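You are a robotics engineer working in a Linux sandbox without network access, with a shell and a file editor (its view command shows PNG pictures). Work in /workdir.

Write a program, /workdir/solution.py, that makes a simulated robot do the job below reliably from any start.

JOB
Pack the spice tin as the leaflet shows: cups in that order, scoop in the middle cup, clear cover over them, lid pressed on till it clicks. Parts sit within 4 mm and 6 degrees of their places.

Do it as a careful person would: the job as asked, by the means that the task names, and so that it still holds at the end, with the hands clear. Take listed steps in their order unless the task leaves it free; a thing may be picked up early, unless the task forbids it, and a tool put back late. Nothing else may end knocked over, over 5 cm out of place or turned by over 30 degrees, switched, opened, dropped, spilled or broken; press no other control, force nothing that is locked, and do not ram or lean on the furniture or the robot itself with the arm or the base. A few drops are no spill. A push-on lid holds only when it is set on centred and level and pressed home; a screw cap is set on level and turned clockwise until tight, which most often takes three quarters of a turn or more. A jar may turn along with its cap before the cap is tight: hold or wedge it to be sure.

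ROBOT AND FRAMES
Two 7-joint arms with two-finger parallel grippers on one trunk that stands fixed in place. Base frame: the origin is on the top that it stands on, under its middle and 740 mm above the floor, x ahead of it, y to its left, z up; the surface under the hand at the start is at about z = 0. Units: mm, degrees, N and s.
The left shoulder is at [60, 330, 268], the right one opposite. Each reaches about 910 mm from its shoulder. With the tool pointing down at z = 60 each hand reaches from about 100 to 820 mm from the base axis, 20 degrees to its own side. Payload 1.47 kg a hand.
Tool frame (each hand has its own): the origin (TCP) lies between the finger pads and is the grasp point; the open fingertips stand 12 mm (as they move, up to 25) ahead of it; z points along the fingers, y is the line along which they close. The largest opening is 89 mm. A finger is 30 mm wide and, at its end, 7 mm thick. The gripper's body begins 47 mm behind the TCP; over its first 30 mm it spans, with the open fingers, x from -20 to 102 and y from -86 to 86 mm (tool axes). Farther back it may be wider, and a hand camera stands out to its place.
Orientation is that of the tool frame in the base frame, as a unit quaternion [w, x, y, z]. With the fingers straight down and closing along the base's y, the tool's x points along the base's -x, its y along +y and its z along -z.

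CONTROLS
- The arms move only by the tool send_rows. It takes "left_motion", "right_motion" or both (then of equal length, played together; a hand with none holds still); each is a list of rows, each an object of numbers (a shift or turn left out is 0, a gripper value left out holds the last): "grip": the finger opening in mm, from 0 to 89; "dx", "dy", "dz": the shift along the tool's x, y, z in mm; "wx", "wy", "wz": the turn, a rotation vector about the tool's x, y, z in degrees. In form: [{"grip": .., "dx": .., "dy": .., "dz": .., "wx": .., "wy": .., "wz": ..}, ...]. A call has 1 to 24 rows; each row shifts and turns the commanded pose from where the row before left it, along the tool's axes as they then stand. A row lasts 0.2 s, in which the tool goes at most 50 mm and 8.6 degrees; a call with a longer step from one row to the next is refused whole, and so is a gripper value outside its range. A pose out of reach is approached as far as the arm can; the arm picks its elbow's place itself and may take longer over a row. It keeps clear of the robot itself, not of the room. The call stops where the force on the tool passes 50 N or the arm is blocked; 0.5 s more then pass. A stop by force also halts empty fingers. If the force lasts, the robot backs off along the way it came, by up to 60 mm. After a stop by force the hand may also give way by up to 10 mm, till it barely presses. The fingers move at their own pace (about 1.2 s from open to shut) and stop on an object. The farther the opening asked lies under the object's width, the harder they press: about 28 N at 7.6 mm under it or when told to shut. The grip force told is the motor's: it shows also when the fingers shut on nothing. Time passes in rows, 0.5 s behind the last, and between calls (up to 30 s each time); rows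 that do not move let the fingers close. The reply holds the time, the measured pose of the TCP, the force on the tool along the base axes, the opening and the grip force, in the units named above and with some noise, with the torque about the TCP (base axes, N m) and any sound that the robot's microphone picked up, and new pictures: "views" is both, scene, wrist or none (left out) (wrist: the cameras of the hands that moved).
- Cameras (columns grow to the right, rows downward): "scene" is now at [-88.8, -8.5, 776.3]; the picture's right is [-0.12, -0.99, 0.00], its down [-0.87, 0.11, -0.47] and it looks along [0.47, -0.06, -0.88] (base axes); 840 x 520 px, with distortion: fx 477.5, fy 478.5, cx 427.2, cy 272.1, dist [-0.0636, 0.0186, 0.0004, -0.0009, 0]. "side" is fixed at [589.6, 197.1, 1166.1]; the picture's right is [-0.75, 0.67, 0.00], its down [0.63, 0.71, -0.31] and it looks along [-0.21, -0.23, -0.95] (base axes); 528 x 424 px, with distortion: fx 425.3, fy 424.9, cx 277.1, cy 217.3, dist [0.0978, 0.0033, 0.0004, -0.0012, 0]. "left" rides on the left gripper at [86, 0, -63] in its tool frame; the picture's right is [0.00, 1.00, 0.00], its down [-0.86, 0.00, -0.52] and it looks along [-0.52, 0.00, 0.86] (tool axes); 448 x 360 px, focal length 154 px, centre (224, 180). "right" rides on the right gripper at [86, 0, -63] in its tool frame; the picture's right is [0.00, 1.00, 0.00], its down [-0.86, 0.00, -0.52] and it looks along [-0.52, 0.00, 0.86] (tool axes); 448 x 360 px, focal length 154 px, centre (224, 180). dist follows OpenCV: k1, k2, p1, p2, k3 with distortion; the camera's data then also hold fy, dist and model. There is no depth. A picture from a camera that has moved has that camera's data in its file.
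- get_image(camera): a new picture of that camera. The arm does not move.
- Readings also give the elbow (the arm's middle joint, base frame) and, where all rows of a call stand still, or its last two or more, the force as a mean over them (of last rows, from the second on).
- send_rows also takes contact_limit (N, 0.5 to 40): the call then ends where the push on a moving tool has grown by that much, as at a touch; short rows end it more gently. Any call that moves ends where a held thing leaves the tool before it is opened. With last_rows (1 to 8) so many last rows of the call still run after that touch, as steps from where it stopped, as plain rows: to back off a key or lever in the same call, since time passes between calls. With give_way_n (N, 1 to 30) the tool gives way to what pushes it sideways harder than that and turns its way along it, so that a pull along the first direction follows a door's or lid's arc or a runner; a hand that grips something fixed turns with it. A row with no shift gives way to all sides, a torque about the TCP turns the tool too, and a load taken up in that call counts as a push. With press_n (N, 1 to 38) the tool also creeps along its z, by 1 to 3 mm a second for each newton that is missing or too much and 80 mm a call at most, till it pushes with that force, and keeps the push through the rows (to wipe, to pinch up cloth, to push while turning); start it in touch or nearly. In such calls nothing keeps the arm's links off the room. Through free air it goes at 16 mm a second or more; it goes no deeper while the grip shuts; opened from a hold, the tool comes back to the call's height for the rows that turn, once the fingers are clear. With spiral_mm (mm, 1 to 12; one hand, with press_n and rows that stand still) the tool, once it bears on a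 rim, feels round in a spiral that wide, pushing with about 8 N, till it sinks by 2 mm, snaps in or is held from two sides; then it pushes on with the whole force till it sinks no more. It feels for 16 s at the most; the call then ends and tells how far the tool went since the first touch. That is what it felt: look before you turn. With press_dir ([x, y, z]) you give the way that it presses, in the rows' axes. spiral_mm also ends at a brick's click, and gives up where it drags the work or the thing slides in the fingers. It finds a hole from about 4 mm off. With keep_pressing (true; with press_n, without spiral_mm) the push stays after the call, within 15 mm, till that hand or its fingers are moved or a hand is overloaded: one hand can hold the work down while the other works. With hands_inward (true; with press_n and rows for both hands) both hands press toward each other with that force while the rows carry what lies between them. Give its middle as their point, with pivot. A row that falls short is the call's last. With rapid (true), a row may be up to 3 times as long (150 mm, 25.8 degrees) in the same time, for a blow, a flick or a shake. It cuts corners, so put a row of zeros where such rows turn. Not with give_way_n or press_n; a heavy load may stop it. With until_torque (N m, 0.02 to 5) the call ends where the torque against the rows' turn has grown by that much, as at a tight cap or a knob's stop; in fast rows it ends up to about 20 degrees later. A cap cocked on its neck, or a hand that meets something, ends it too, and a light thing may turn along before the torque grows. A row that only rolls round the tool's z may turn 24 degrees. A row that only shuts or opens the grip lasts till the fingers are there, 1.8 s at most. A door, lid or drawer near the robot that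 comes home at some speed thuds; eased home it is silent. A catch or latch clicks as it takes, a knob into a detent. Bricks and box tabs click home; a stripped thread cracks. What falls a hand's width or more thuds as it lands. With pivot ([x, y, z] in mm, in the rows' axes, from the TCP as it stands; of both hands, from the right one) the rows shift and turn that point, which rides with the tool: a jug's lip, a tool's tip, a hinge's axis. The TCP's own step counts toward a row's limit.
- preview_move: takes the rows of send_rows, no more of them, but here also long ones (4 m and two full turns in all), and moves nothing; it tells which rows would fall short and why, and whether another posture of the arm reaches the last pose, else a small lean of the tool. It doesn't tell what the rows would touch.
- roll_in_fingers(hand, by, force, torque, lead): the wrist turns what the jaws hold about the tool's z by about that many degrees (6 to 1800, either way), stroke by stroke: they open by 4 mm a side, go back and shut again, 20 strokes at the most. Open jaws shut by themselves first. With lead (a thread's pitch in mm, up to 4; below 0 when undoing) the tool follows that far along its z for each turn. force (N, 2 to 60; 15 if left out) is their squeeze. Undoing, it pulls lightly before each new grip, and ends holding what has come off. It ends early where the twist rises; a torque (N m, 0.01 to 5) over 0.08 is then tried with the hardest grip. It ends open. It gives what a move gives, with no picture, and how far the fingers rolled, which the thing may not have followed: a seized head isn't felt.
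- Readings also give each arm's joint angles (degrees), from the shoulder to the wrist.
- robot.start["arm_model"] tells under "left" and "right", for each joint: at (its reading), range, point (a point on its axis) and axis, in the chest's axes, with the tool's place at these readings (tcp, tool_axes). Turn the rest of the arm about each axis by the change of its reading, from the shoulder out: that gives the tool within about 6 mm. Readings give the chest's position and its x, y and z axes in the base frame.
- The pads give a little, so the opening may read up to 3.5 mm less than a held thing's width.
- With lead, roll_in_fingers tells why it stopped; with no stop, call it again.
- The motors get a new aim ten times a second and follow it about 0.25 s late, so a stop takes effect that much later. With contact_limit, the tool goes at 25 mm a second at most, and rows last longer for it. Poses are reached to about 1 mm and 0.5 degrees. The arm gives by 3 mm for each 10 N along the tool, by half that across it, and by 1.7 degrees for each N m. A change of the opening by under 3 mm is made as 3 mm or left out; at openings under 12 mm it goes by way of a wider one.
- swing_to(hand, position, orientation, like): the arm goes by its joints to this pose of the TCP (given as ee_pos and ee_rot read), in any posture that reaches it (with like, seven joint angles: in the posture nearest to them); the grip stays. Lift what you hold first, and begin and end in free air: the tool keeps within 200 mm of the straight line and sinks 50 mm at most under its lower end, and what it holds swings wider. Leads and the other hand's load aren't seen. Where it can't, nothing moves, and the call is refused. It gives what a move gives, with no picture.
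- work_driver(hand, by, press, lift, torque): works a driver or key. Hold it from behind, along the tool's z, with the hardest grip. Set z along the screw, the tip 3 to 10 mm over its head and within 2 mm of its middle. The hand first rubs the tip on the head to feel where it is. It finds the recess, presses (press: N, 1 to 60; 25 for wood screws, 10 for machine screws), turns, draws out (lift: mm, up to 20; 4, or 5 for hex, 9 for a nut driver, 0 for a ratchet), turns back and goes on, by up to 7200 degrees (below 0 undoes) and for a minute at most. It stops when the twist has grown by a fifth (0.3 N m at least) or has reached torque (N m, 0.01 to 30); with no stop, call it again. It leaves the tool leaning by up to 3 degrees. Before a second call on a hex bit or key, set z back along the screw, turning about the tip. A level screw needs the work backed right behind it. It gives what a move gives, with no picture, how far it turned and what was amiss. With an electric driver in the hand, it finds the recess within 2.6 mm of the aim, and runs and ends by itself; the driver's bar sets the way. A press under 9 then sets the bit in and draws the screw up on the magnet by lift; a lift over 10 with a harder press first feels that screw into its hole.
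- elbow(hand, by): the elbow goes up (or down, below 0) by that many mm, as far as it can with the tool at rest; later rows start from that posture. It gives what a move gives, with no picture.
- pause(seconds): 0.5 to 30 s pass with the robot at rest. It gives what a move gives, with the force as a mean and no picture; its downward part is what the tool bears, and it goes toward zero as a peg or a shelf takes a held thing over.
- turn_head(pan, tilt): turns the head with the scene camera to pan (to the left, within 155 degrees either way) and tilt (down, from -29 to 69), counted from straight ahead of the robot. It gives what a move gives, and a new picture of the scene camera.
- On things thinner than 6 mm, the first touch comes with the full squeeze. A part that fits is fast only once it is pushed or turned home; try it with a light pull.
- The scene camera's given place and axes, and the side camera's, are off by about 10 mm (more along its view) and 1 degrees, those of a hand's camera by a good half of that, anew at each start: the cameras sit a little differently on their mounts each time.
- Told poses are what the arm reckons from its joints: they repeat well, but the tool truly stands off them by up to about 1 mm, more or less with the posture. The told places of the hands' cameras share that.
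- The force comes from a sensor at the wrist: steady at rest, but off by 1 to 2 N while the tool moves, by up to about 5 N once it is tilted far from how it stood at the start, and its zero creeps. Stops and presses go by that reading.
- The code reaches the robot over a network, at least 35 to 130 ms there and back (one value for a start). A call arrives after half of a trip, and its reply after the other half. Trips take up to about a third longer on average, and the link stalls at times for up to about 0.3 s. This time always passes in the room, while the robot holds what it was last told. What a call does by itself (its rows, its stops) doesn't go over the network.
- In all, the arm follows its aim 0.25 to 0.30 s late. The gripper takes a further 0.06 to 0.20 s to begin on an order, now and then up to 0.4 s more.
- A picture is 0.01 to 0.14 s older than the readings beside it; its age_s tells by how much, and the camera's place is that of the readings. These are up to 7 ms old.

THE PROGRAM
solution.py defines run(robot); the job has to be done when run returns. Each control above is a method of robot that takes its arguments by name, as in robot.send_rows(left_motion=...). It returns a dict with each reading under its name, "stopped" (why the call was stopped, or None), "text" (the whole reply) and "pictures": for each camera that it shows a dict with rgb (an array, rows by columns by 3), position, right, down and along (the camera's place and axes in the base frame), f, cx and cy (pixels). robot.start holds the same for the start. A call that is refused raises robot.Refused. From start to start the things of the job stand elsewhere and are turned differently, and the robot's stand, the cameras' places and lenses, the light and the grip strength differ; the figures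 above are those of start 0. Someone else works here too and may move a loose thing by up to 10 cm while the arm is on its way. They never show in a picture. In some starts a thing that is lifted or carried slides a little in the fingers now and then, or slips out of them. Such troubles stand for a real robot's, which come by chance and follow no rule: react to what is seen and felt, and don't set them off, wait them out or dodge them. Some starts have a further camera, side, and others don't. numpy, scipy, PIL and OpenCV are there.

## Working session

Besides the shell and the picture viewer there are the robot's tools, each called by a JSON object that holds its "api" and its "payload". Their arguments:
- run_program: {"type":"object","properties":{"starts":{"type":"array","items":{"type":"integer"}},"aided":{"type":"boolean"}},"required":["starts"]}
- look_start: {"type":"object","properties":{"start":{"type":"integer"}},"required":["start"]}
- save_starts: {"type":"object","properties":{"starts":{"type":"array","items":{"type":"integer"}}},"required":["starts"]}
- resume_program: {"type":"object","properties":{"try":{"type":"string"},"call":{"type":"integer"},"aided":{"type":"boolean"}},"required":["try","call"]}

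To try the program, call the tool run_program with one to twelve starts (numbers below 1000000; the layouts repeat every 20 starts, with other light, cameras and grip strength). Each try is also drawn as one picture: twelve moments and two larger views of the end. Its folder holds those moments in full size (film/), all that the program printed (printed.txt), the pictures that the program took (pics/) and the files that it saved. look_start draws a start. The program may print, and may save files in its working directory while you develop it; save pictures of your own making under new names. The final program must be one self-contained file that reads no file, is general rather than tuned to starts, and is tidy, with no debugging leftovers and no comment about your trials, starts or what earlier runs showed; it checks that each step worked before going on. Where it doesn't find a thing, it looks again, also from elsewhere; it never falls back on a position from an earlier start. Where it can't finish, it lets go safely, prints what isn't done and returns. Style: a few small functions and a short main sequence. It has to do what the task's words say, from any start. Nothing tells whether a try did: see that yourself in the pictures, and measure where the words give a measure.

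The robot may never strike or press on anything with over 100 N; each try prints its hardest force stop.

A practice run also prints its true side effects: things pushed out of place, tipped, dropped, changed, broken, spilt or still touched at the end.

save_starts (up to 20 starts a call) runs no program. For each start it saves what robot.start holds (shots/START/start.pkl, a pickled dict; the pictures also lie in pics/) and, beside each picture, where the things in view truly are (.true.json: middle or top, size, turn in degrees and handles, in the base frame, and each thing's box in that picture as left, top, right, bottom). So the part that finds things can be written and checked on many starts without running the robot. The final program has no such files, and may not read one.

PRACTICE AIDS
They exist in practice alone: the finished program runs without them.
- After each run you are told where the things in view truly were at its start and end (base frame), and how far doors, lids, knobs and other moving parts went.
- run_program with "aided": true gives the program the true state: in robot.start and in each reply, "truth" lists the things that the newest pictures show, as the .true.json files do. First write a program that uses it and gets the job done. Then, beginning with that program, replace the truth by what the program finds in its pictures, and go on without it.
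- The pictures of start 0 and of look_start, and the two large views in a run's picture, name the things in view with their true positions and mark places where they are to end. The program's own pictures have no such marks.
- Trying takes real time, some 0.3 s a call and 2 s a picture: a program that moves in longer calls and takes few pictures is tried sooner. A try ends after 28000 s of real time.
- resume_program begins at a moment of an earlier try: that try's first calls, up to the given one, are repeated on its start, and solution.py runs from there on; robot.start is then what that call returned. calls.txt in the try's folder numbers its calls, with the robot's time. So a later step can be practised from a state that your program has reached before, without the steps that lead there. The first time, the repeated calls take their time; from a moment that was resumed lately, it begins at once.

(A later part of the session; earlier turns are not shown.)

```bash
cd /workdir; ls; ls dev; wc -l dev/p_*.py; cat dev/build.sh; cat dev/p_head.py dev/p_see.py
```

```text
dev
pics
runs
shots
solution.py
start0
view
build.sh
common.py
cupstat.py
data.py
dstat.py
ed.py
f1.py
f2.py
fall.py
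inject.py
lib0.py
logs.py
mkres.py
mkscoop.py
mock.py
mont.py
old
p_arm.py
p_debug.py
p_find.py
p_head.py
p_plan.py
p_see.py
p_task.py
s1.py
s10.py
s11.py
s12.py
s13.py
s14.py
s15.py
s16.py
s17.py
s18.py
s19.py
s2.py
s20.py
s21.py
s22.py
s23.py
s24.py
s25.py
s3.py
s4.py
s5.py
s6.py
s7.py
s8.py
s9.py
t_end.py
t_lid.py
t_slip.py
v0.py
vis.py
x_data.py
x_drop.py
x_elb.py
x_lid.py
x_reach.py
x_rel.py
x_res.py
x_sc.py
x_scoop.py
x_seat.py
x_topple.py
x_tw.py
x_up.py
  157 dev/p_arm.py
  141 dev/p_debug.py
  189 dev/p_find.py
   56 dev/p_head.py
  210 dev/p_plan.py
  234 dev/p_see.py
  225 dev/p_task.py
 1212 total
#!/bin/bash
cd /workdir/dev
cat p_head.py p_see.py p_arm.py p_plan.py p_find.py p_task.py > ../solution.py
[ "$1" = debug ] && cat p_debug.py >> ../solution.py
python -c "exec(open('/workdir/solution.py').read())" && wc -l ../solution.py
"""Pack the spice tin as its leaflet shows.

A spot (x, y, z, yaw) tells where a thing is: the middle of its foot, for the scoop that of its
bowl and the heading of its handle. A pose (x, y, z, yaw, lean) tells where a hand is: yaw is the
heading of its camera side, counted on past 180 degrees as the wrist winds, and lean dips that side.
"""
from collections import namedtuple
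from contextlib import suppress
from itertools import islice, product

import cv2
import numpy as np
from scipy.optimize import least_squares
from scipy.spatial.transform import Rotation

RING = {"lentil": -60, "fennel": -120, "cumin": 180, "urad": 120, "mustard": 60, "chilli": 0}
RING_RADIUS = 57.5
CUPS = (*RING, "turmeric")
ORDER = (*CUPS, "scoop", "cover", "lid")

# seat and carry: the height of the foot when packed and on the way;
# fall: how far over its seat a part is let go, where the fingers have no room to go with it
Part = namedtuple("Part", "radius height seat carry fall")
CUP = Part(28, 40, 4, 58, 10)
PARTS = {**dict.fromkeys(CUPS, CUP), "scoop": Part(29, 11, 30, 58, 1.2), "cover": Part(85.5, 16, 44, 58, 0),
         "lid": Part(92.5, 47, 39.5, 72, 0), "tin": Part(88.5, 48, 0, 0, 0)}

# The fingertips go along the thing's heading, aside between the fingers and up from its spot.
Grip = namedtuple("Grip", "width opening release along aside up")
GRIPS = {**dict.fromkeys(CUPS, Grip(55.5, 71, 7, 0, 0, 32)), "scoop": Grip(19.6, 36, 2.6, 9, 0, 7.3),
         "cover": Grip(17.2, 34, 10, 0, 0, 6.5), "lid": Grip(27.5, 44, 14, 0, 0, 32)}
SPARE_GRIPS = {**dict.fromkeys(CUPS, Grip(7, 18, 10, 0, 25, 30)), "scoop": Grip(19.6, 62, 12, 0, 0, 6)}


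class Trouble(Exception):
    """A step did not work out."""


def heading(angle):
    return np.array([np.cos(np.radians(angle)), np.sin(np.radians(angle))])


def bearing(vector):
    return np.degrees(np.arctan2(vector[1], vector[0]))


def wrap(angle):
    return (angle + 180) % 360 - 180


def apart(one, other):
    return np.linalg.norm(one[..., :2] - other[..., :2], axis=-1)


def at_height(place, z):
    return np.array([place[0], place[1], z, *place[3:]])


class View:
    """A picture in logarithmic tones, with the place of its camera."""

    def __init__(self, picture, mount=np.zeros(6)):
        self.picture = picture
        self.set_mount(mount)
        self.tones = np.log(np.float32(picture["rgb"]) + 14)
        red, green, blue = np.log(np.float32(picture["rgb"]) + 6).transpose(2, 0, 1)
        shades = np.stack([red - green, blue - green, green], axis=-1)
        greenness = green - np.maximum(red, blue)
        table = shades[greenness > np.percentile(greenness, 88) - 0.1]
        self.shades = shades - np.median(table, axis=0)

    def set_mount(self, mount):
        """Correct the told camera by a shift and a turn in its own axes."""
        axes = np.array([self.picture[key] for key in ("right", "down", "along")]).T
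        self.position = self.picture["position"] + axes @ mount[:3]
        self.axes = axes @ Rotation.from_rotvec(mount[3:], degrees=True).as_matrix()
        return self

    def pixels(self, points):
        """Where points in space show, as column + row * 1j."""
        p = self.picture
        local = ((points - self.position) @ self.axes).astype(np.float32)
        x, y = (local[..., k] / np.maximum(local[..., 2], 1) for k in (0, 1))
        square = np.minimum(x * x + y * y, 4)
        stretch = p["f"] * (1 + square * (p["dist"][0] + square * p["dist"][1])) if "dist" in p else p["f"]
        return np.complex64((x + 1j * y) * stretch + complex(p["cx"], p["cy"]))

    def sample(self, image, points):
        """The values of an image at rows of points in space; NaN where they are out of sight."""
        pixels = self.pixels(points)
        return cv2.remap(image, pixels.real, pixels.imag, cv2.INTER_LINEAR, borderValue=[np.nan] * 3)


def ring(radius, z, count=12):
    """Points of a level circle, each with its outward direction."""
    outward = np.c_[heading(np.arange(count) * 360 / count).T, np.zeros(count)]
    return np.hstack([radius * outward + [0, 0, z], outward])


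def rings(radii, z, count=12):
    return np.vstack([ring(radius, z, count) for radius in radii])


def bright_line(inner, on, outer):
    return (on - (inner + outer) / 2).mean(axis=-1)


def steel_inside(inner, on, outer):
    """Steel is lighter and redder than the table."""
    return (inner - outer) @ np.float32([1.2, -0.8, 0.2])


def lighter_inside(inner, on, outer):
    return (inner - outer).mean(axis=-1)


def darker_inside(inner, on, outer):
    return (outer - inner).mean(axis=-1)


def even_brass_inside(inner, on, outer):
    """Brass may be dull or glaring, but a flat strip of it is the same all over."""
    own = inner.mean(axis=-2, keepdims=True)
    evenness = np.linalg.norm(outer - own, axis=-1) - np.linalg.norm(inner - own, axis=-1)
    return evenness / 4 + (inner - outer) @ np.float32([0.5, 0, -0.3])


# A shade is red less green, blue less green and green, each counted from the table's, and its spread.
SHADES = {"lentil": (0.88, -0.39, -0.3, 0.2), "fennel": (0.11, -0.38, -0.15, 0.16), "cumin": (0.51, -0.1, -0.55, 0.16),
          "urad": (0.3, 0.11, 0.3, 0.14), "mustard": (0.34, 0.2, -0.95, 0.16), "chilli": (1.14, 0.05, -0.8, 0.22),
          "turmeric": (0.57, -0.86, 0.0, 0.22), "brass": (0.64, -1.0, -0.5, 0.45), "steel": (0.28, 0.11, 0.3, 0.17),
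          "white": (0.26, 0.13, 0.6, 0.15), "black": (0.27, 0.2, -0.6, 0.17), "table": (0.02, 0.02, -0.05, 0.2)}
HANDLE = np.array([(28.7, y, 9.7, 1, 0, 0) for y in (-2, 0, 2)]
                  + [(x, side * (3 + x / 25), 9.7, 0, side, 0) for x in np.arange(13, 27, 1.2) for side in (-1, 1)])

# patches: shades on the thing; around: where bare table shows; edges: its sharpest outlines by their contrast,
# which is taken over gap to either side; enough: the score that they have to reach
Look = namedtuple("Look", "patches around edges gap enough")
LOOKS = {**{name: Look({name: rings((9, 19), 37)}, ring(36, 40, 24), {bright_line: ring(27.3, 39.2, 48)}, 2.0, 0.34)
            for name in CUPS},
         "scoop": Look({"brass": ring(5, 8)}, rings((17, 24), 8), {darker_inside: ring(8.2, 9.7, 24), even_brass_inside: HANDLE}, 1.0, 0.36),
         "cover": Look({"white": ring(4, 14)}, rings((17, 23), 14), {lighter_inside: ring(8.5, 13.8, 24)}, 1.0, 0.5),
         "lid": Look({"steel": ring(78, 18, 24)}, rings((45, 112), 20), {darker_inside: ring(65.7, 25, 72)}, 1.2, 0.36),
         "tin": Look({"steel": rings((20, 50, 80), 48)}, ring(98, 48, 24), {steel_inside: ring(88.5, 48, 90)}, 1.2, 0.27)}
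LEAFLET = {"white": np.array([(z / 2, y, z) for z in (5, 16) for y in np.linspace(-195, 195, 14)]
                             + [(z / 2, y, z) for z in (10, 25, 40, 55) for y in (-204, -196, 196, 204)]),
           "table": np.array([(x, y, 0) for x in (-4, -14) for y in np.linspace(-195, 195, 14)]
                             + [(z / 2, y, z) for z in (10, 25, 40, 55) for y in (-226, -216, 216, 226)])}


def placed(vectors, spots, shift=True):
    """Vectors given in a thing's own axes, for each of these spots."""
    cos, sin = heading(spots[:, 3:])
    x, y, z = vectors.T[:3]
    turned = np.stack([cos * x - sin * y, sin * x + cos * y, 0 * cos + z], axis=-1)
    return turned + spots[:, None, :3] * shift


def in_batches(score, spots):
    return np.concatenate([score(batch) for batch in np.array_split(spots, len(spots) // 4000 + 1)])


def shade_score(view, patches, spots):
    """From 0 to 1: how well the patches have their shades if the thing is at these spots."""
    total = np.ones(len(spots))
    for shade, points in patches.items():
        *mean, spread = SHADES[shade]
        likeness = np.exp(-(((view.shades - np.float32(mean)) / np.float32([spread, spread, 4 * spread])) ** 2).sum(axis=-1))
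        left = total > 0.03
        if left.any():
            total[left] *= in_batches(lambda some: np.nan_to_num(view.sample(likeness, placed(points, some))).mean(axis=1), spots[left])
    return total


def edge_score(view, look, spots):
    """From 0 to 1: how much of the outlines shows if the thing is at these spots."""
    def score(some, contrast, edge):
        points, outward = placed(edge, some), placed(edge[:, 3:], some, False)
        steps = np.nan_to_num(contrast(*(view.sample(view.tones, points + k * look.gap * outward) for k in (-1, 0, 1))))
        return (steps / (np.abs(steps) + 0.15)).mean(axis=1)
    return in_batches(lambda some: np.mean([score(some, *outline) for outline in look.edges.items()], axis=0), spots)


def grid(reach, step):
    """Offsets in x, y, z and yaw, out to these reaches."""
    axes = [s * np.arange(-int(r / s + 0.01), int(r / s + 0.01) + 1) for r, s in zip(reach, step)]
    return np.stack(np.meshgrid(*axes), axis=-1).reshape(-1, 4)


def spots_near(view, look, spot, reach, step):
    """Spots round about this one; those at other heights lie along the line of sight."""
    sight_line = np.append(spot[:3] + [0, 0, look.around[0, 2]] - view.position, 0)
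    offsets = grid(reach, step)
    return spot + offsets * [1, 1, 0, 1] + offsets[:, 2:3] * sight_line / sight_line[2]


def refine(view, look, spot, rise=False):
    """The nearby spot at which the outline fits best, and its score."""
    reach = np.array([2, 2, 4.8 * rise, 6 * (look is LOOKS["scoop"])])
    for size in (1, 0.35, 0.12):
        spots = spots_near(view, look, spot, size * reach, size * np.array([0.5, 0.5, 1.2, 2]))
        scores = edge_score(view, look, spots)
        spot = spots[scores.argmax()]
    return spot, scores.max()


def locate(view, name, spot, reach, rise=0, turn=20):
    """The exact spot of a thing within reach of this one, or None. At an unknown height it must show more clearly."""
    look = LOOKS[name]
    spots = spots_near(view, look, spot, (reach, reach, rise, 0), (1.5, 1.5, 4, 1))
    shades = shade_score(view, look.patches, spots) if name != "tin" else np.ones(len(spots))
    spots, shades = spots[shades > 0.25], shades[shades > 0.25]
    if not len(spots):
        return None
    turns = grid((0, 0, 0, turn * (name == "scoop")), (1, 1, 1, 10))
    spots = (spots[:, None] + turns).reshape(-1, 4)
    scores = edge_score(view, look, spots) * np.sqrt(shades).repeat(len(turns))
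    if turn < 180:
        scores -= 0.003 * np.abs(spots[:, 3] - spot[3])
    spot, score = refine(view, look, spots[scores.argmax()], rise > 0)
    return spot if score > look.enough + 0.18 * (rise > 0) else None


def table_around(spot, reach, step=3):
    return at_height(spot, 0) + grid((*np.broadcast_to(reach, 2), 0, 0), (step, step, 1, 1))


def glimpse(view, name, spots):
    """The spot at which a thing most likely stands on the bare table, and its score."""
    look = LOOKS[name]
    scores = shade_score(view, {**look.patches, "table": look.around}, spots)
    return spots[scores.argmax()], scores.max()


def find_leaflet(views, spot, reach, step):
    """The middle of the leaflet's front edge and the way it faces."""
    spots = spot + grid(reach, step)
    scores = sum(shade_score(view, {shade: points}, spots) for view in views for shade, points in LEAFLET.items())
    return spots[scores.argmax()]


# A cup's outline runs along the near half of one end, a flank, the other end, a flank and the far half of the first end.
TURNS = np.r_[0:180:8j, [180] * 3, 180:0:8j, [0] * 3, 0:-180:8j]
DEPTHS = np.r_[[0] * 7, 0:40:5j, [40] * 6, 40:0:5j, [0] * 7]
FROM_MOUTH, FROM_FOOT = (np.c_[((27.8 - depths / 10) * heading(TURNS)).T, -depths] for depths in (DEPTHS, 40 - DEPTHS))


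def unit(vectors):
    return vectors / np.linalg.norm(vectors, axis=-1, keepdims=True)


def edge_field(view, known_rims):
    """The way that edges run at each pixel, as a vector at twice their angle; known rims are left out."""
    tones = cv2.GaussianBlur(view.tones, (0, 0), 0.8)
    squares = (((cv2.Scharr(tones, -1, 0, 1) - 1j * cv2.Scharr(tones, -1, 1, 0)) / 32) ** 2).mean(axis=-1)
    field = np.float32(np.dstack([squares.real, squares.imag]) / (np.abs(squares)[..., None] + 0.03 ** 2))
    lines = [np.int32(np.c_[pixels.real, pixels.imag] * 16) for pixels in map(view.pixels, known_rims)]
    return cv2.polylines(field, lines, True, (0, 0), 4, shift=4)


def outline_score(view, field, cups):
    """How well edges run along the outlines of these cups, each given by the middle of its mouth and its axis."""
    mouth, axis = cups[:, :3], cups[:, 3:]
    across = unit(np.cross(axis, view.position - mouth))
    mouth_shows = (axis * (view.position - mouth)).sum(axis=1)[:, None, None] > 0
    line = view.pixels(mouth[:, None] + np.where(mouth_shows, FROM_MOUTH, FROM_FOOT) @ np.stack([across, np.cross(across, axis), axis], axis=1))
    middles, squares = (line[:, 1:] + line[:, :-1]) / 2, np.diff(line) ** 2
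    edges = cv2.remap(field, middles.real, middles.imag, cv2.INTER_LINEAR)
    return ((edges[..., 0] * squares.real + edges[..., 1] * squares.imag) / (np.abs(squares) + 1)).mean(axis=1)


def underside(cups):
    sine = np.hypot(cups[:, 3], cups[:, 4])
    return cups[:, 2] - np.maximum(40 * cups[:, 5] + 24 * sine, 28 * sine)


def fit_cup(views, known_rims, spot, count=100000):
    """The mouth and axis of a cup that stands, leans or lies near a spot, and its score: the best guesses breed."""
    chance, fields = np.random.default_rng(0), [edge_field(view, known_rims) for view in views]
    cosine, sine = heading(np.interp(chance.uniform(0, 1, count), (0, 0.62, 0.96, 0.961), (0, 84, 84, 178)))
    cups = np.c_[spot[:2] + chance.uniform(-140, 140, (count, 2)), np.zeros(count), (sine * heading(chance.uniform(0, 360, count))).T, cosine]
    cups[:, 2] = np.maximum(2, chance.uniform(-20, 50, count) * (cosine > 0.11)) - underside(cups)
    for blur, keep in ((3, 2000), (2.5, 1000), (2, 500), (1.5, 200), (1, 50), (0.7, 10), (0.5, 1)):
        blurred = [cv2.GaussianBlur(field, (0, 0), blur) for field in fields]
        scores = in_batches(lambda some: np.mean([outline_score(*seen, some) for seen in zip(views, blurred)], axis=0), cups)
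        scores -= np.abs(underside(cups) - 24.5) > 27.5
        best = cups[np.argsort(-scores)[:keep]]
        cups = np.vstack([best, best.repeat(20000 // keep, axis=0) + chance.normal(0, blur, (20000, 6)) * [1, 1, 1, 0.04, 0.04, 0.04]])
        cups[:, 3:] = unit(cups[:, 3:])
    return best[0, :3], best[0, 3:], scores.max()
```

```bash
cd /workdir; cat dev/p_arm.py dev/p_plan.py
```

```text
def tool_axes(pose):
    return Rotation.from_euler("ZYX", [pose[3], pose[4], 180], degrees=True).as_matrix()


def fingertip(width):
    """How far the fingertips stand ahead of the TCP at this opening."""
    return np.sqrt(55.0 ** 2 - (width / 2 - 8.9) ** 2) - 30.0


def between(way, step, turn):
    """Evenly spaced poses along a way, without its first."""
    poses = []
    for start, end in zip(way, way[1:]):
        count = int(max(np.linalg.norm((end - start)[:3]) / step, np.linalg.norm((end - start)[3:]) / turn)) + 1
        poses += list(np.linspace(start, end, count + 1)[1:])
    return poses


# offset and turn: the held part's spot, counted from the hand's pose; origin: the pose in which it was taken
Load = namedtuple("Load", "name grip offset turn origin")


class Arm:
    """One arm, with the pose that it was last told to take and what it holds."""

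    def __init__(self, robot, side):
        self.robot, self.side, self.sign = robot, side, 1 if side == "left" else -1
        self.base = np.array(robot.start["arm_model"][side]["point"][0][:2])
        self.rest = np.array([250, self.sign * 620, 380, self.sign * 90, 0], float)
        self.mount, self.load, self.bad_grasps = np.zeros(6), None, []
        self.parked = self.stopped = self.heard_click = False
        self.take(robot.start, afresh=True)

    def take(self, reply, afresh=False):
        self.reply, self.width = reply, reply[self.side + "_width"]
        self.position = np.array(reply[self.side + "_ee_pos"])
        self.heard_click |= "snap" in str(reply.get("heard"))
        self.axes = Rotation.from_quat(np.roll(reply[self.side + "_ee_rot"], -1)).as_matrix()
        if afresh:
            wound = bearing(self.position[:2] - self.base) + self.sign * reply[self.side + "_joint angles"][6]
            yaw, lean, _ = Rotation.from_matrix(self.axes).as_euler("ZYX", degrees=True)
            self.pose = np.array([*self.position, wound + wrap(yaw - wound), lean])

    def send(self, rows, **options):
        self.take(self.robot.send_rows(**{self.side + "_motion": rows}, **options))
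        return self.reply

    def settle(self):
        self.take(self.send([{}, {}]), afresh=True)

    def rows(self, poses):
        rows, position, axes = [], self.position, self.axes
        for pose in poses:
            turn = Rotation.from_matrix(axes.T @ tool_axes(pose)).as_rotvec(degrees=True)
            rows.append(dict(zip(("dx", "dy", "dz", "wx", "wy", "wz"), map(float, (*axes.T @ (pose[:3] - position), *turn)))))
            position, axes = pose[:3], tool_axes(pose)
        return rows

    def can_follow(self, way):
        rows = self.rows(between([self.pose, *way], 1000, 90))
        try:
            return "short" not in self.robot.preview_move(**{self.side + "_motion": rows})["text"]
        except self.robot.Refused:
            return False

    def follow(self, *way, step=40, grip=None, **options):
        """Go through these poses; tells whether the hand got to the last one."""
        self.parked = False
        poses = between([self.pose, *way], step, 6.5)
        for first in range(0, len(poses), 23):
            batch = poses[first:first + 23]
            rows, leeway = self.rows(batch) + [{}], min(9, 3 + 0.012 * step * len(batch))
            if grip is not None:
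                rows[0]["grip"] = float(grip)
            self.stopped, self.pose = self.send(rows, **options)["stopped"], batch[-1]
            twist = Rotation.from_matrix(self.axes.T @ tool_axes(self.pose)).magnitude()
            if self.stopped or np.linalg.norm(self.position - self.pose[:3]) > leeway or np.degrees(twist) > 2:
                self.settle()
                return False
        return True

    def go(self, *way, **options):
        if not self.follow(*way, **options):
            self.check_load()
            raise Trouble(f"the {self.side} hand did not get through")

    def rise(self, z, step=15):
        if self.pose[2] < z - 1:
            self.go(at_height(self.pose, z), step=step)

    def lift_elbow(self):
        """An elbow that has sagged sideways keeps the hand from going down near the arm's foot."""
        if self.reply[self.side + "_elbow"][2] < 470:
            self.take(self.robot.elbow(hand=self.side, by=300))

    def swing_to_rest(self):
        """Go by the joints, into the plain posture with the elbow up."""
        out = float(bearing(self.rest[:2] - self.base))
        like = [-self.sign * out, 0, 0, 110, 0, 110, 90 - self.sign * out]
        orientation = np.roll(Rotation.from_matrix(tool_axes(self.rest)).as_quat(), 1)
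        self.robot.swing_to(hand=self.side, position=self.rest[:3].tolist(), orientation=orientation.tolist(), like=like)
        self.settle()
        self.parked = True

    def grip(self, width):
        self.send([{"grip": float(np.clip(width, 0, 88))}])

    def look(self):
        return View(self.robot.get_image(camera=self.side)["pictures"][self.side], self.mount)

    def holds(self):
        return self.load is not None and self.width > self.load.grip.width - 4

    def check_load(self):
        if self.load and not self.holds():
            raise Trouble(f"the {self.load.name} has left the fingers")

    def load_spot(self):
        return np.array([*(self.position + self.axes @ self.load.offset), self.pose[3] + self.load.turn])

    def wrist_room(self, pose):
        """How far the wrist keeps from the shoulder and from the column under it."""
        along = tool_axes(pose)[:, 2]
        wrist = pose[:3] - 247 * along - [*self.base, 268]
        from_shoulder = np.hypot(wrist @ along, np.linalg.norm(np.cross(wrist, along)) - 76)
        return min(from_shoulder, np.linalg.norm(wrist[:2]) - 40)


class World:
    """The robot and what is known of the things on the table."""

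    def __init__(self, robot):
        self.robot, self.arms = robot, [Arm(robot, "left"), Arm(robot, "right")]
        self.spots, self.leaflet, self.packed = {}, None, set()

    def place(self, name):
        """The spot at which a part belongs."""
        tin = self.spots["tin"]
        if name == "scoop":
            middle = self.spots["turmeric"][:2]
            return np.array([*(middle + GRIPS[name].along * heading(tin[3] + 90)), PARTS[name].seat, tin[3] - 90])
        offset = RING_RADIUS * heading(tin[3] + RING[name]) if name in RING else 0
        return np.array([*(tin[:2] + offset), PARTS[name].seat, 0])

    def misfit(self, name):
        return np.linalg.norm((self.spots[name] - self.place(name))[:3])

    def in_place(self, name):
        """The scoop hardly shows against the turmeric, so its last look counts for less."""
        if name == "scoop":
            return self.misfit(name) < 8 and abs(wrap(self.spots[name][3] - self.place(name)[3])) < 15
        return any(arm.heard_click for arm in self.arms) if name == "lid" else self.misfit(name) < 3.6

    def in_tin(self, spot):
        return "tin" in self.spots and apart(spot, self.spots["tin"]) < PARTS["tin"].radius


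def hand_balls(width, load=None):
    """Balls (x, y, z, radius in the tool's axes) that together fill the hand and the rim of its load."""
    tip = fingertip(width)
    finger = ((3.5, tip - 4, 4), (4, tip - 14, 5), (7, tip - 28, 8), (14, tip - 48, 13), (26, -64, 17))
    balls = [(x, side * (width / 2 + out), z, r) for side in (-1, 1) for x in (-11, 0, 11) for out, z, r in finger]
    balls += [(x, y, -62, 15) for x in (30, 60, 87) for y in (-10, 10)] + [(0, 0, z, 55) for z in (-105, -150, -200, -260)]
    if load:
        balls += [(x, y, z, 4) for x, y, z in ring(PARTS[load].radius - 4, tip + GRIPS[load].up - 4, 18)[:, :3]]
    return np.array(balls, float)


def closing_balls(grip):
    """The hand with all the space that its fingers close through."""
    return np.vstack([hand_balls(width) for width in np.linspace(grip.width, grip.opening, 3)])


def fixed_gaps(world, points):
    """How far points are from the leaflet, the wall behind it and the robot's feet."""
    behind, aside = ((points[:, :2] - world.leaflet[:2]) @ heading(world.leaflet[3] + turn) for turn in (0, 90))
    leaflet = np.max([np.abs(aside) - 210, 0.89 * (0.5 * points[:, 2] - behind), points[:, 2] - 265], axis=0)
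    feet = [np.maximum(apart(points, arm.base) - 65, points[:, 2] - 150) for arm in world.arms]
    return np.min([leaflet, 205 - behind, *feet, apart(points, np.zeros(2)) - 60], axis=0)


def gaps_to(world, points, name):
    """How far points are from a loose thing; of the tin, only its wall counts."""
    spot, part = world.spots[name], PARTS[name]
    beside = apart(points, spot) - part.radius
    return np.maximum(np.abs(beside + 1) - 1 if name == "tin" else beside, points[:, 2] - spot[2] - part.height)


def gaps(world, points, ignored):
    """How far points are from all things but the loose ones named."""
    return np.min([fixed_gaps(world, points), *(gaps_to(world, points, name) for name in world.spots if name not in ignored)], axis=0)


def clearance(world, poses, balls, ignored=PARTS):
    """The least gap that the hand has in these poses."""
    points = np.vstack([pose[:3] + balls[:, :3] @ tool_axes(pose).T for pose in poses])
    return (gaps(world, points, ignored) - np.tile(balls[:, 3], len(poses))).min()


def exposure(world, name, start, ends):
    """The lengths of straight legs, where a stretch with the load over other things counts fivefold."""
    points = np.linspace(start[:2], ends, 30)
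    over = [apart(points, spot) < PARTS[other].radius + PARTS[name].radius for other, spot in world.spots.items() if other != name]
    return apart(start, ends) * (1 + 4 * np.any(over, axis=0).mean(axis=0))


def routes(world, arm, start, end, width, load=None):
    """Ways from start to end, by one corner at most, that keep off the fixed things; the best first."""
    corners = np.vstack([(start + end)[:2] / 2, table_around(np.array([310, 0, 0, 0]), (180, 690), 30)[:, :2]])
    costs = sum(exposure(world, load, pose, corners) if load else apart(pose, corners) for pose in (start, end))
    costs[0] -= 20
    balls = hand_balls(width, load)
    least_gap = min(20, *(clearance(world, [pose], balls) - 2 for pose in (start, end)))
    least_room = min(160, *(arm.wrist_room(pose) - 3 for pose in (start, end)))
    for corner in corners[np.argsort(costs)[:300]]:
        via = start + (end - start) * apart(start, corner) / (apart(start, corner) + apart(end, corner) + 1e-6)
        via[:2] = corner
        poses = between([start, via, end], 25, 15)
        if min(map(arm.wrist_room, poses)) >= least_room and clearance(world, poses, balls) >= least_gap:
            yield [via, end]


def travel(world, arm, end, grip=None):
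    """Bring the hand to a pose above the things on the table."""
    load = arm.load and arm.load.name
    for way in islice(routes(world, arm, arm.pose, end, max(arm.width, grip or 0), load), 0, 40, 8):
        if arm.can_follow(way):
            arm.go(*way, step=30 if load else 40, grip=grip)
            return arm.lift_elbow()
    raise Trouble(f"the {arm.side} hand finds no way")


def park(world, arm):
    """Take an empty hand up and aside, where it hides nothing."""
    if not arm.parked:
        try:
            arm.rise(150, step=30)
            travel(world, arm, arm.rest)
        except Trouble:
            arm.follow(at_height(arm.pose, arm.rest[2]))
            arm.swing_to_rest()
        arm.parked = True


def make_room(world, arm):
    for other in world.arms:
        if other is not arm:
            park(world, other)


def arms_for(world, spot):
    """The arms that can work at a spot: the nearer one first, but at the tin the one that is there."""
    arms = [arm for arm, other in (world.arms, world.arms[::-1]) if apart(spot, other.base) > 200]
    return sorted(arms, key=lambda arm: apart(spot, arm.base) + 1000 * (arm.parked and world.in_tin(spot)))


def grasp_pose(spot, grip, yaw, lean):
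    """A leaning hand grips with the lower corners of its fingertips."""
    tips = spot[:3] + [*(grip.along * heading(spot[3])), grip.up]
    return np.array([*(tips - tool_axes([0, 0, 0, yaw, lean]) @ [lean / 3, -grip.aside, fingertip(grip.width)]), yaw, lean])


def stances(world, arm, ignored, spot, grip, lean=0, yaws=None):
    """Poses in which the hand has room for this grip at a spot, each with its cost."""
    if yaws is None:
        yaws = spot[3] + np.arange(0, 360, 180 if grip.along else 15)
    out, balls, options = bearing(spot[:2] - arm.base), closing_balls(grip), []
    for winding in wrap(np.asarray(yaws) - out):
        pose = grasp_pose(spot, grip, out + winding, lean)
        gap = clearance(world, [pose], balls, ignored)
        failed = [bad for bad in arm.bad_grasps if apart(pose, bad) < 15 and bad[4] == lean]
        if gap > 2 and abs(winding) < 170 and 132 + 15 * len(failed) < arm.wrist_room(pose) < 625 and len(failed) < 3:
            alike = sum(abs(wrap(2 * (pose[3] - bad[3]))) < 50 for bad in failed)
            options.append((2 * max(0, abs(winding) - 120) + 10 * max(0, 20 - gap) + 100 * alike, pose))
    return options


def free_spot(world, arm, name):
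    """A bare patch of table near the tin that both arms can work at."""
    spots = table_around(np.array([310, 0, 0, 0]), (170, 700), 10)
    room = np.minimum(fixed_gaps(world, spots) - 20, gaps(world, spots, [name])) - PARTS[name].radius
    from_tin = apart(spots, world.spots["tin"])
    usable = (room > 12) & (from_tin > 110) & (from_tin < 340) & (apart(spots, arm.base) < 560)
    usable &= np.all([apart(spots, one.base) > 225 for one in world.arms], axis=0)
    if not usable.any():
        raise Trouble(f"there is no room to set the {name} down")
    costs = apart(spots, world.spots[name]) + 6 * np.maximum(0, 45 - room)
    return np.array([*spots[usable][costs[usable].argmin(), :3], world.place(name)[3]])


# over: the pose that the part is carried to; packs: whether that is over the tin or over a free spot
Move = namedtuple("Move", "name arm grip grasp over packs")


def moves(world, arm, name, grip, lean, packs):
    """Ways to take a part with this grip and carry it on, the best first."""
    spot, carry = world.spots[name], PARTS[name].carry
    goal = at_height(world.place(name), carry) if packs else free_spot(world, arm, name)
    if packs and name in RING:
        inward = bearing((world.spots["tin"] - goal)[:2])
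        ends = [(cost + extra, pose) for yaw, extra in ((inward, 0), (inward + 180, 100))
                for cost, pose in stances(world, arm, [name], goal, grip, lean, [yaw])]
    else:
        ends = stances(world, arm, [name], goal, grip, lean)
    options = []
    for (cost, grasp), (more, end) in product(stances(world, arm, [name], spot, grip, lean), ends):
        if not grip.along or abs(wrap(end[3] - grasp[3] - goal[3] + spot[3])) < 1:
            cost += more + 0.3 * abs(end[3] - grasp[3]) + 0.1 * abs(grasp[3] - arm.pose[3])
            options.append((cost, Move(name, arm, grip, grasp, at_height(end, end[2] - goal[2] + carry), packs)))
    return [move for _, move in sorted(options, key=lambda option: option[0])]


def hover(grasp, extra=0):
    return at_height(grasp, max(grasp[2] + 25, 75) + extra)


def in_reach(world, move):
    name, arm, grip, grasp, over, packs = move
    down = at_height(over, over[2] - PARTS[name].carry + PARTS[name].seat * packs - 5)
    lifted = at_height(grasp, max(over[2], grasp[2] + 15))
    there = next(routes(world, arm, arm.pose, hover(grasp, 35), grip.opening), None)
    onward = next(routes(world, arm, lifted, over, grip.width, name), None)
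    return there and onward and arm.can_follow([*there, grasp, lifted, *onward, down])


def first_in_reach(world, options):
    for move in options:
        make_room(world, move.arm)
        if in_reach(world, move):
            return move
    raise Trouble("no hand gets a grip on it")


def plans(world, name):
    """Ways to pack a part; after them, ways to fetch it to where it can be taken better."""
    usual, spare = GRIPS[name], SPARE_GRIPS.get(name, GRIPS[name])
    for grip, lean, packs in ((usual, 0, True), *product((usual, spare), (0, 18, 26, 34), [False])):
        for arm in arms_for(world, world.spots[name]):
            yield from moves(world, arm, name, grip, lean, packs)[:18:3]


def rescues(world, name, mouth, axis):
    """Ways to take a toppled cup by its flanks and tip it up; after them, by its ends, to lay it in the open."""
    spot, tilt = np.append(mouth, bearing(axis)), np.degrees(np.arccos(axis[2]))
    flanks, ends = Grip(52, 65, 16, -4, 0, max(-6, 20 - mouth[2])), Grip(40, 52, 14, -20, 0, 0)
    share = min(1, tilt / 55)
    ways = [(flanks, 0, 0, -55 * share), (flanks, 180, -20 * share, 34 * share)]
    if tilt > 120:
        ways = [(flanks, turn, 26, -55) for turn in (0, 90, 180, 270)]
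    elif tilt > 70:
        ways += [(ends, 90, 0, 0), (ends, -90, 0, 0)]
    for (grip, turn, lean_before, lean_after), arm in product(ways, arms_for(world, spot)):
        for _, grasp in stances(world, arm, CUPS, spot, grip, lean_before, [spot[3] + turn]):
            goal = free_spot(world, arm, name)
            # Leaning straight outward would stretch the wrist till it flips.
            sideways = bearing(goal[:2] - arm.base) + np.copysign(60, grasp[3] - bearing(spot[:2] - arm.base))
            options = stances(world, arm, [name], goal, GRIPS[name], lean_after)
            for _, end in sorted(options, key=lambda option: option[0] + abs(option[1][3] - sideways))[:12:2]:
                yield Move(name, arm, grip, grasp, at_height(end, end[2] + CUP.carry), False)


def blocker(world, move):
    """A cup that stands where the fingers have to go, or None."""
    hand = move.grasp[:3] + hand_balls(move.grip.opening)[:, :3] @ tool_axes(move.grasp).T
    return next((other for other in CUPS if other != move.name and gaps_to(world, hand, other).min() < 4), None)
```

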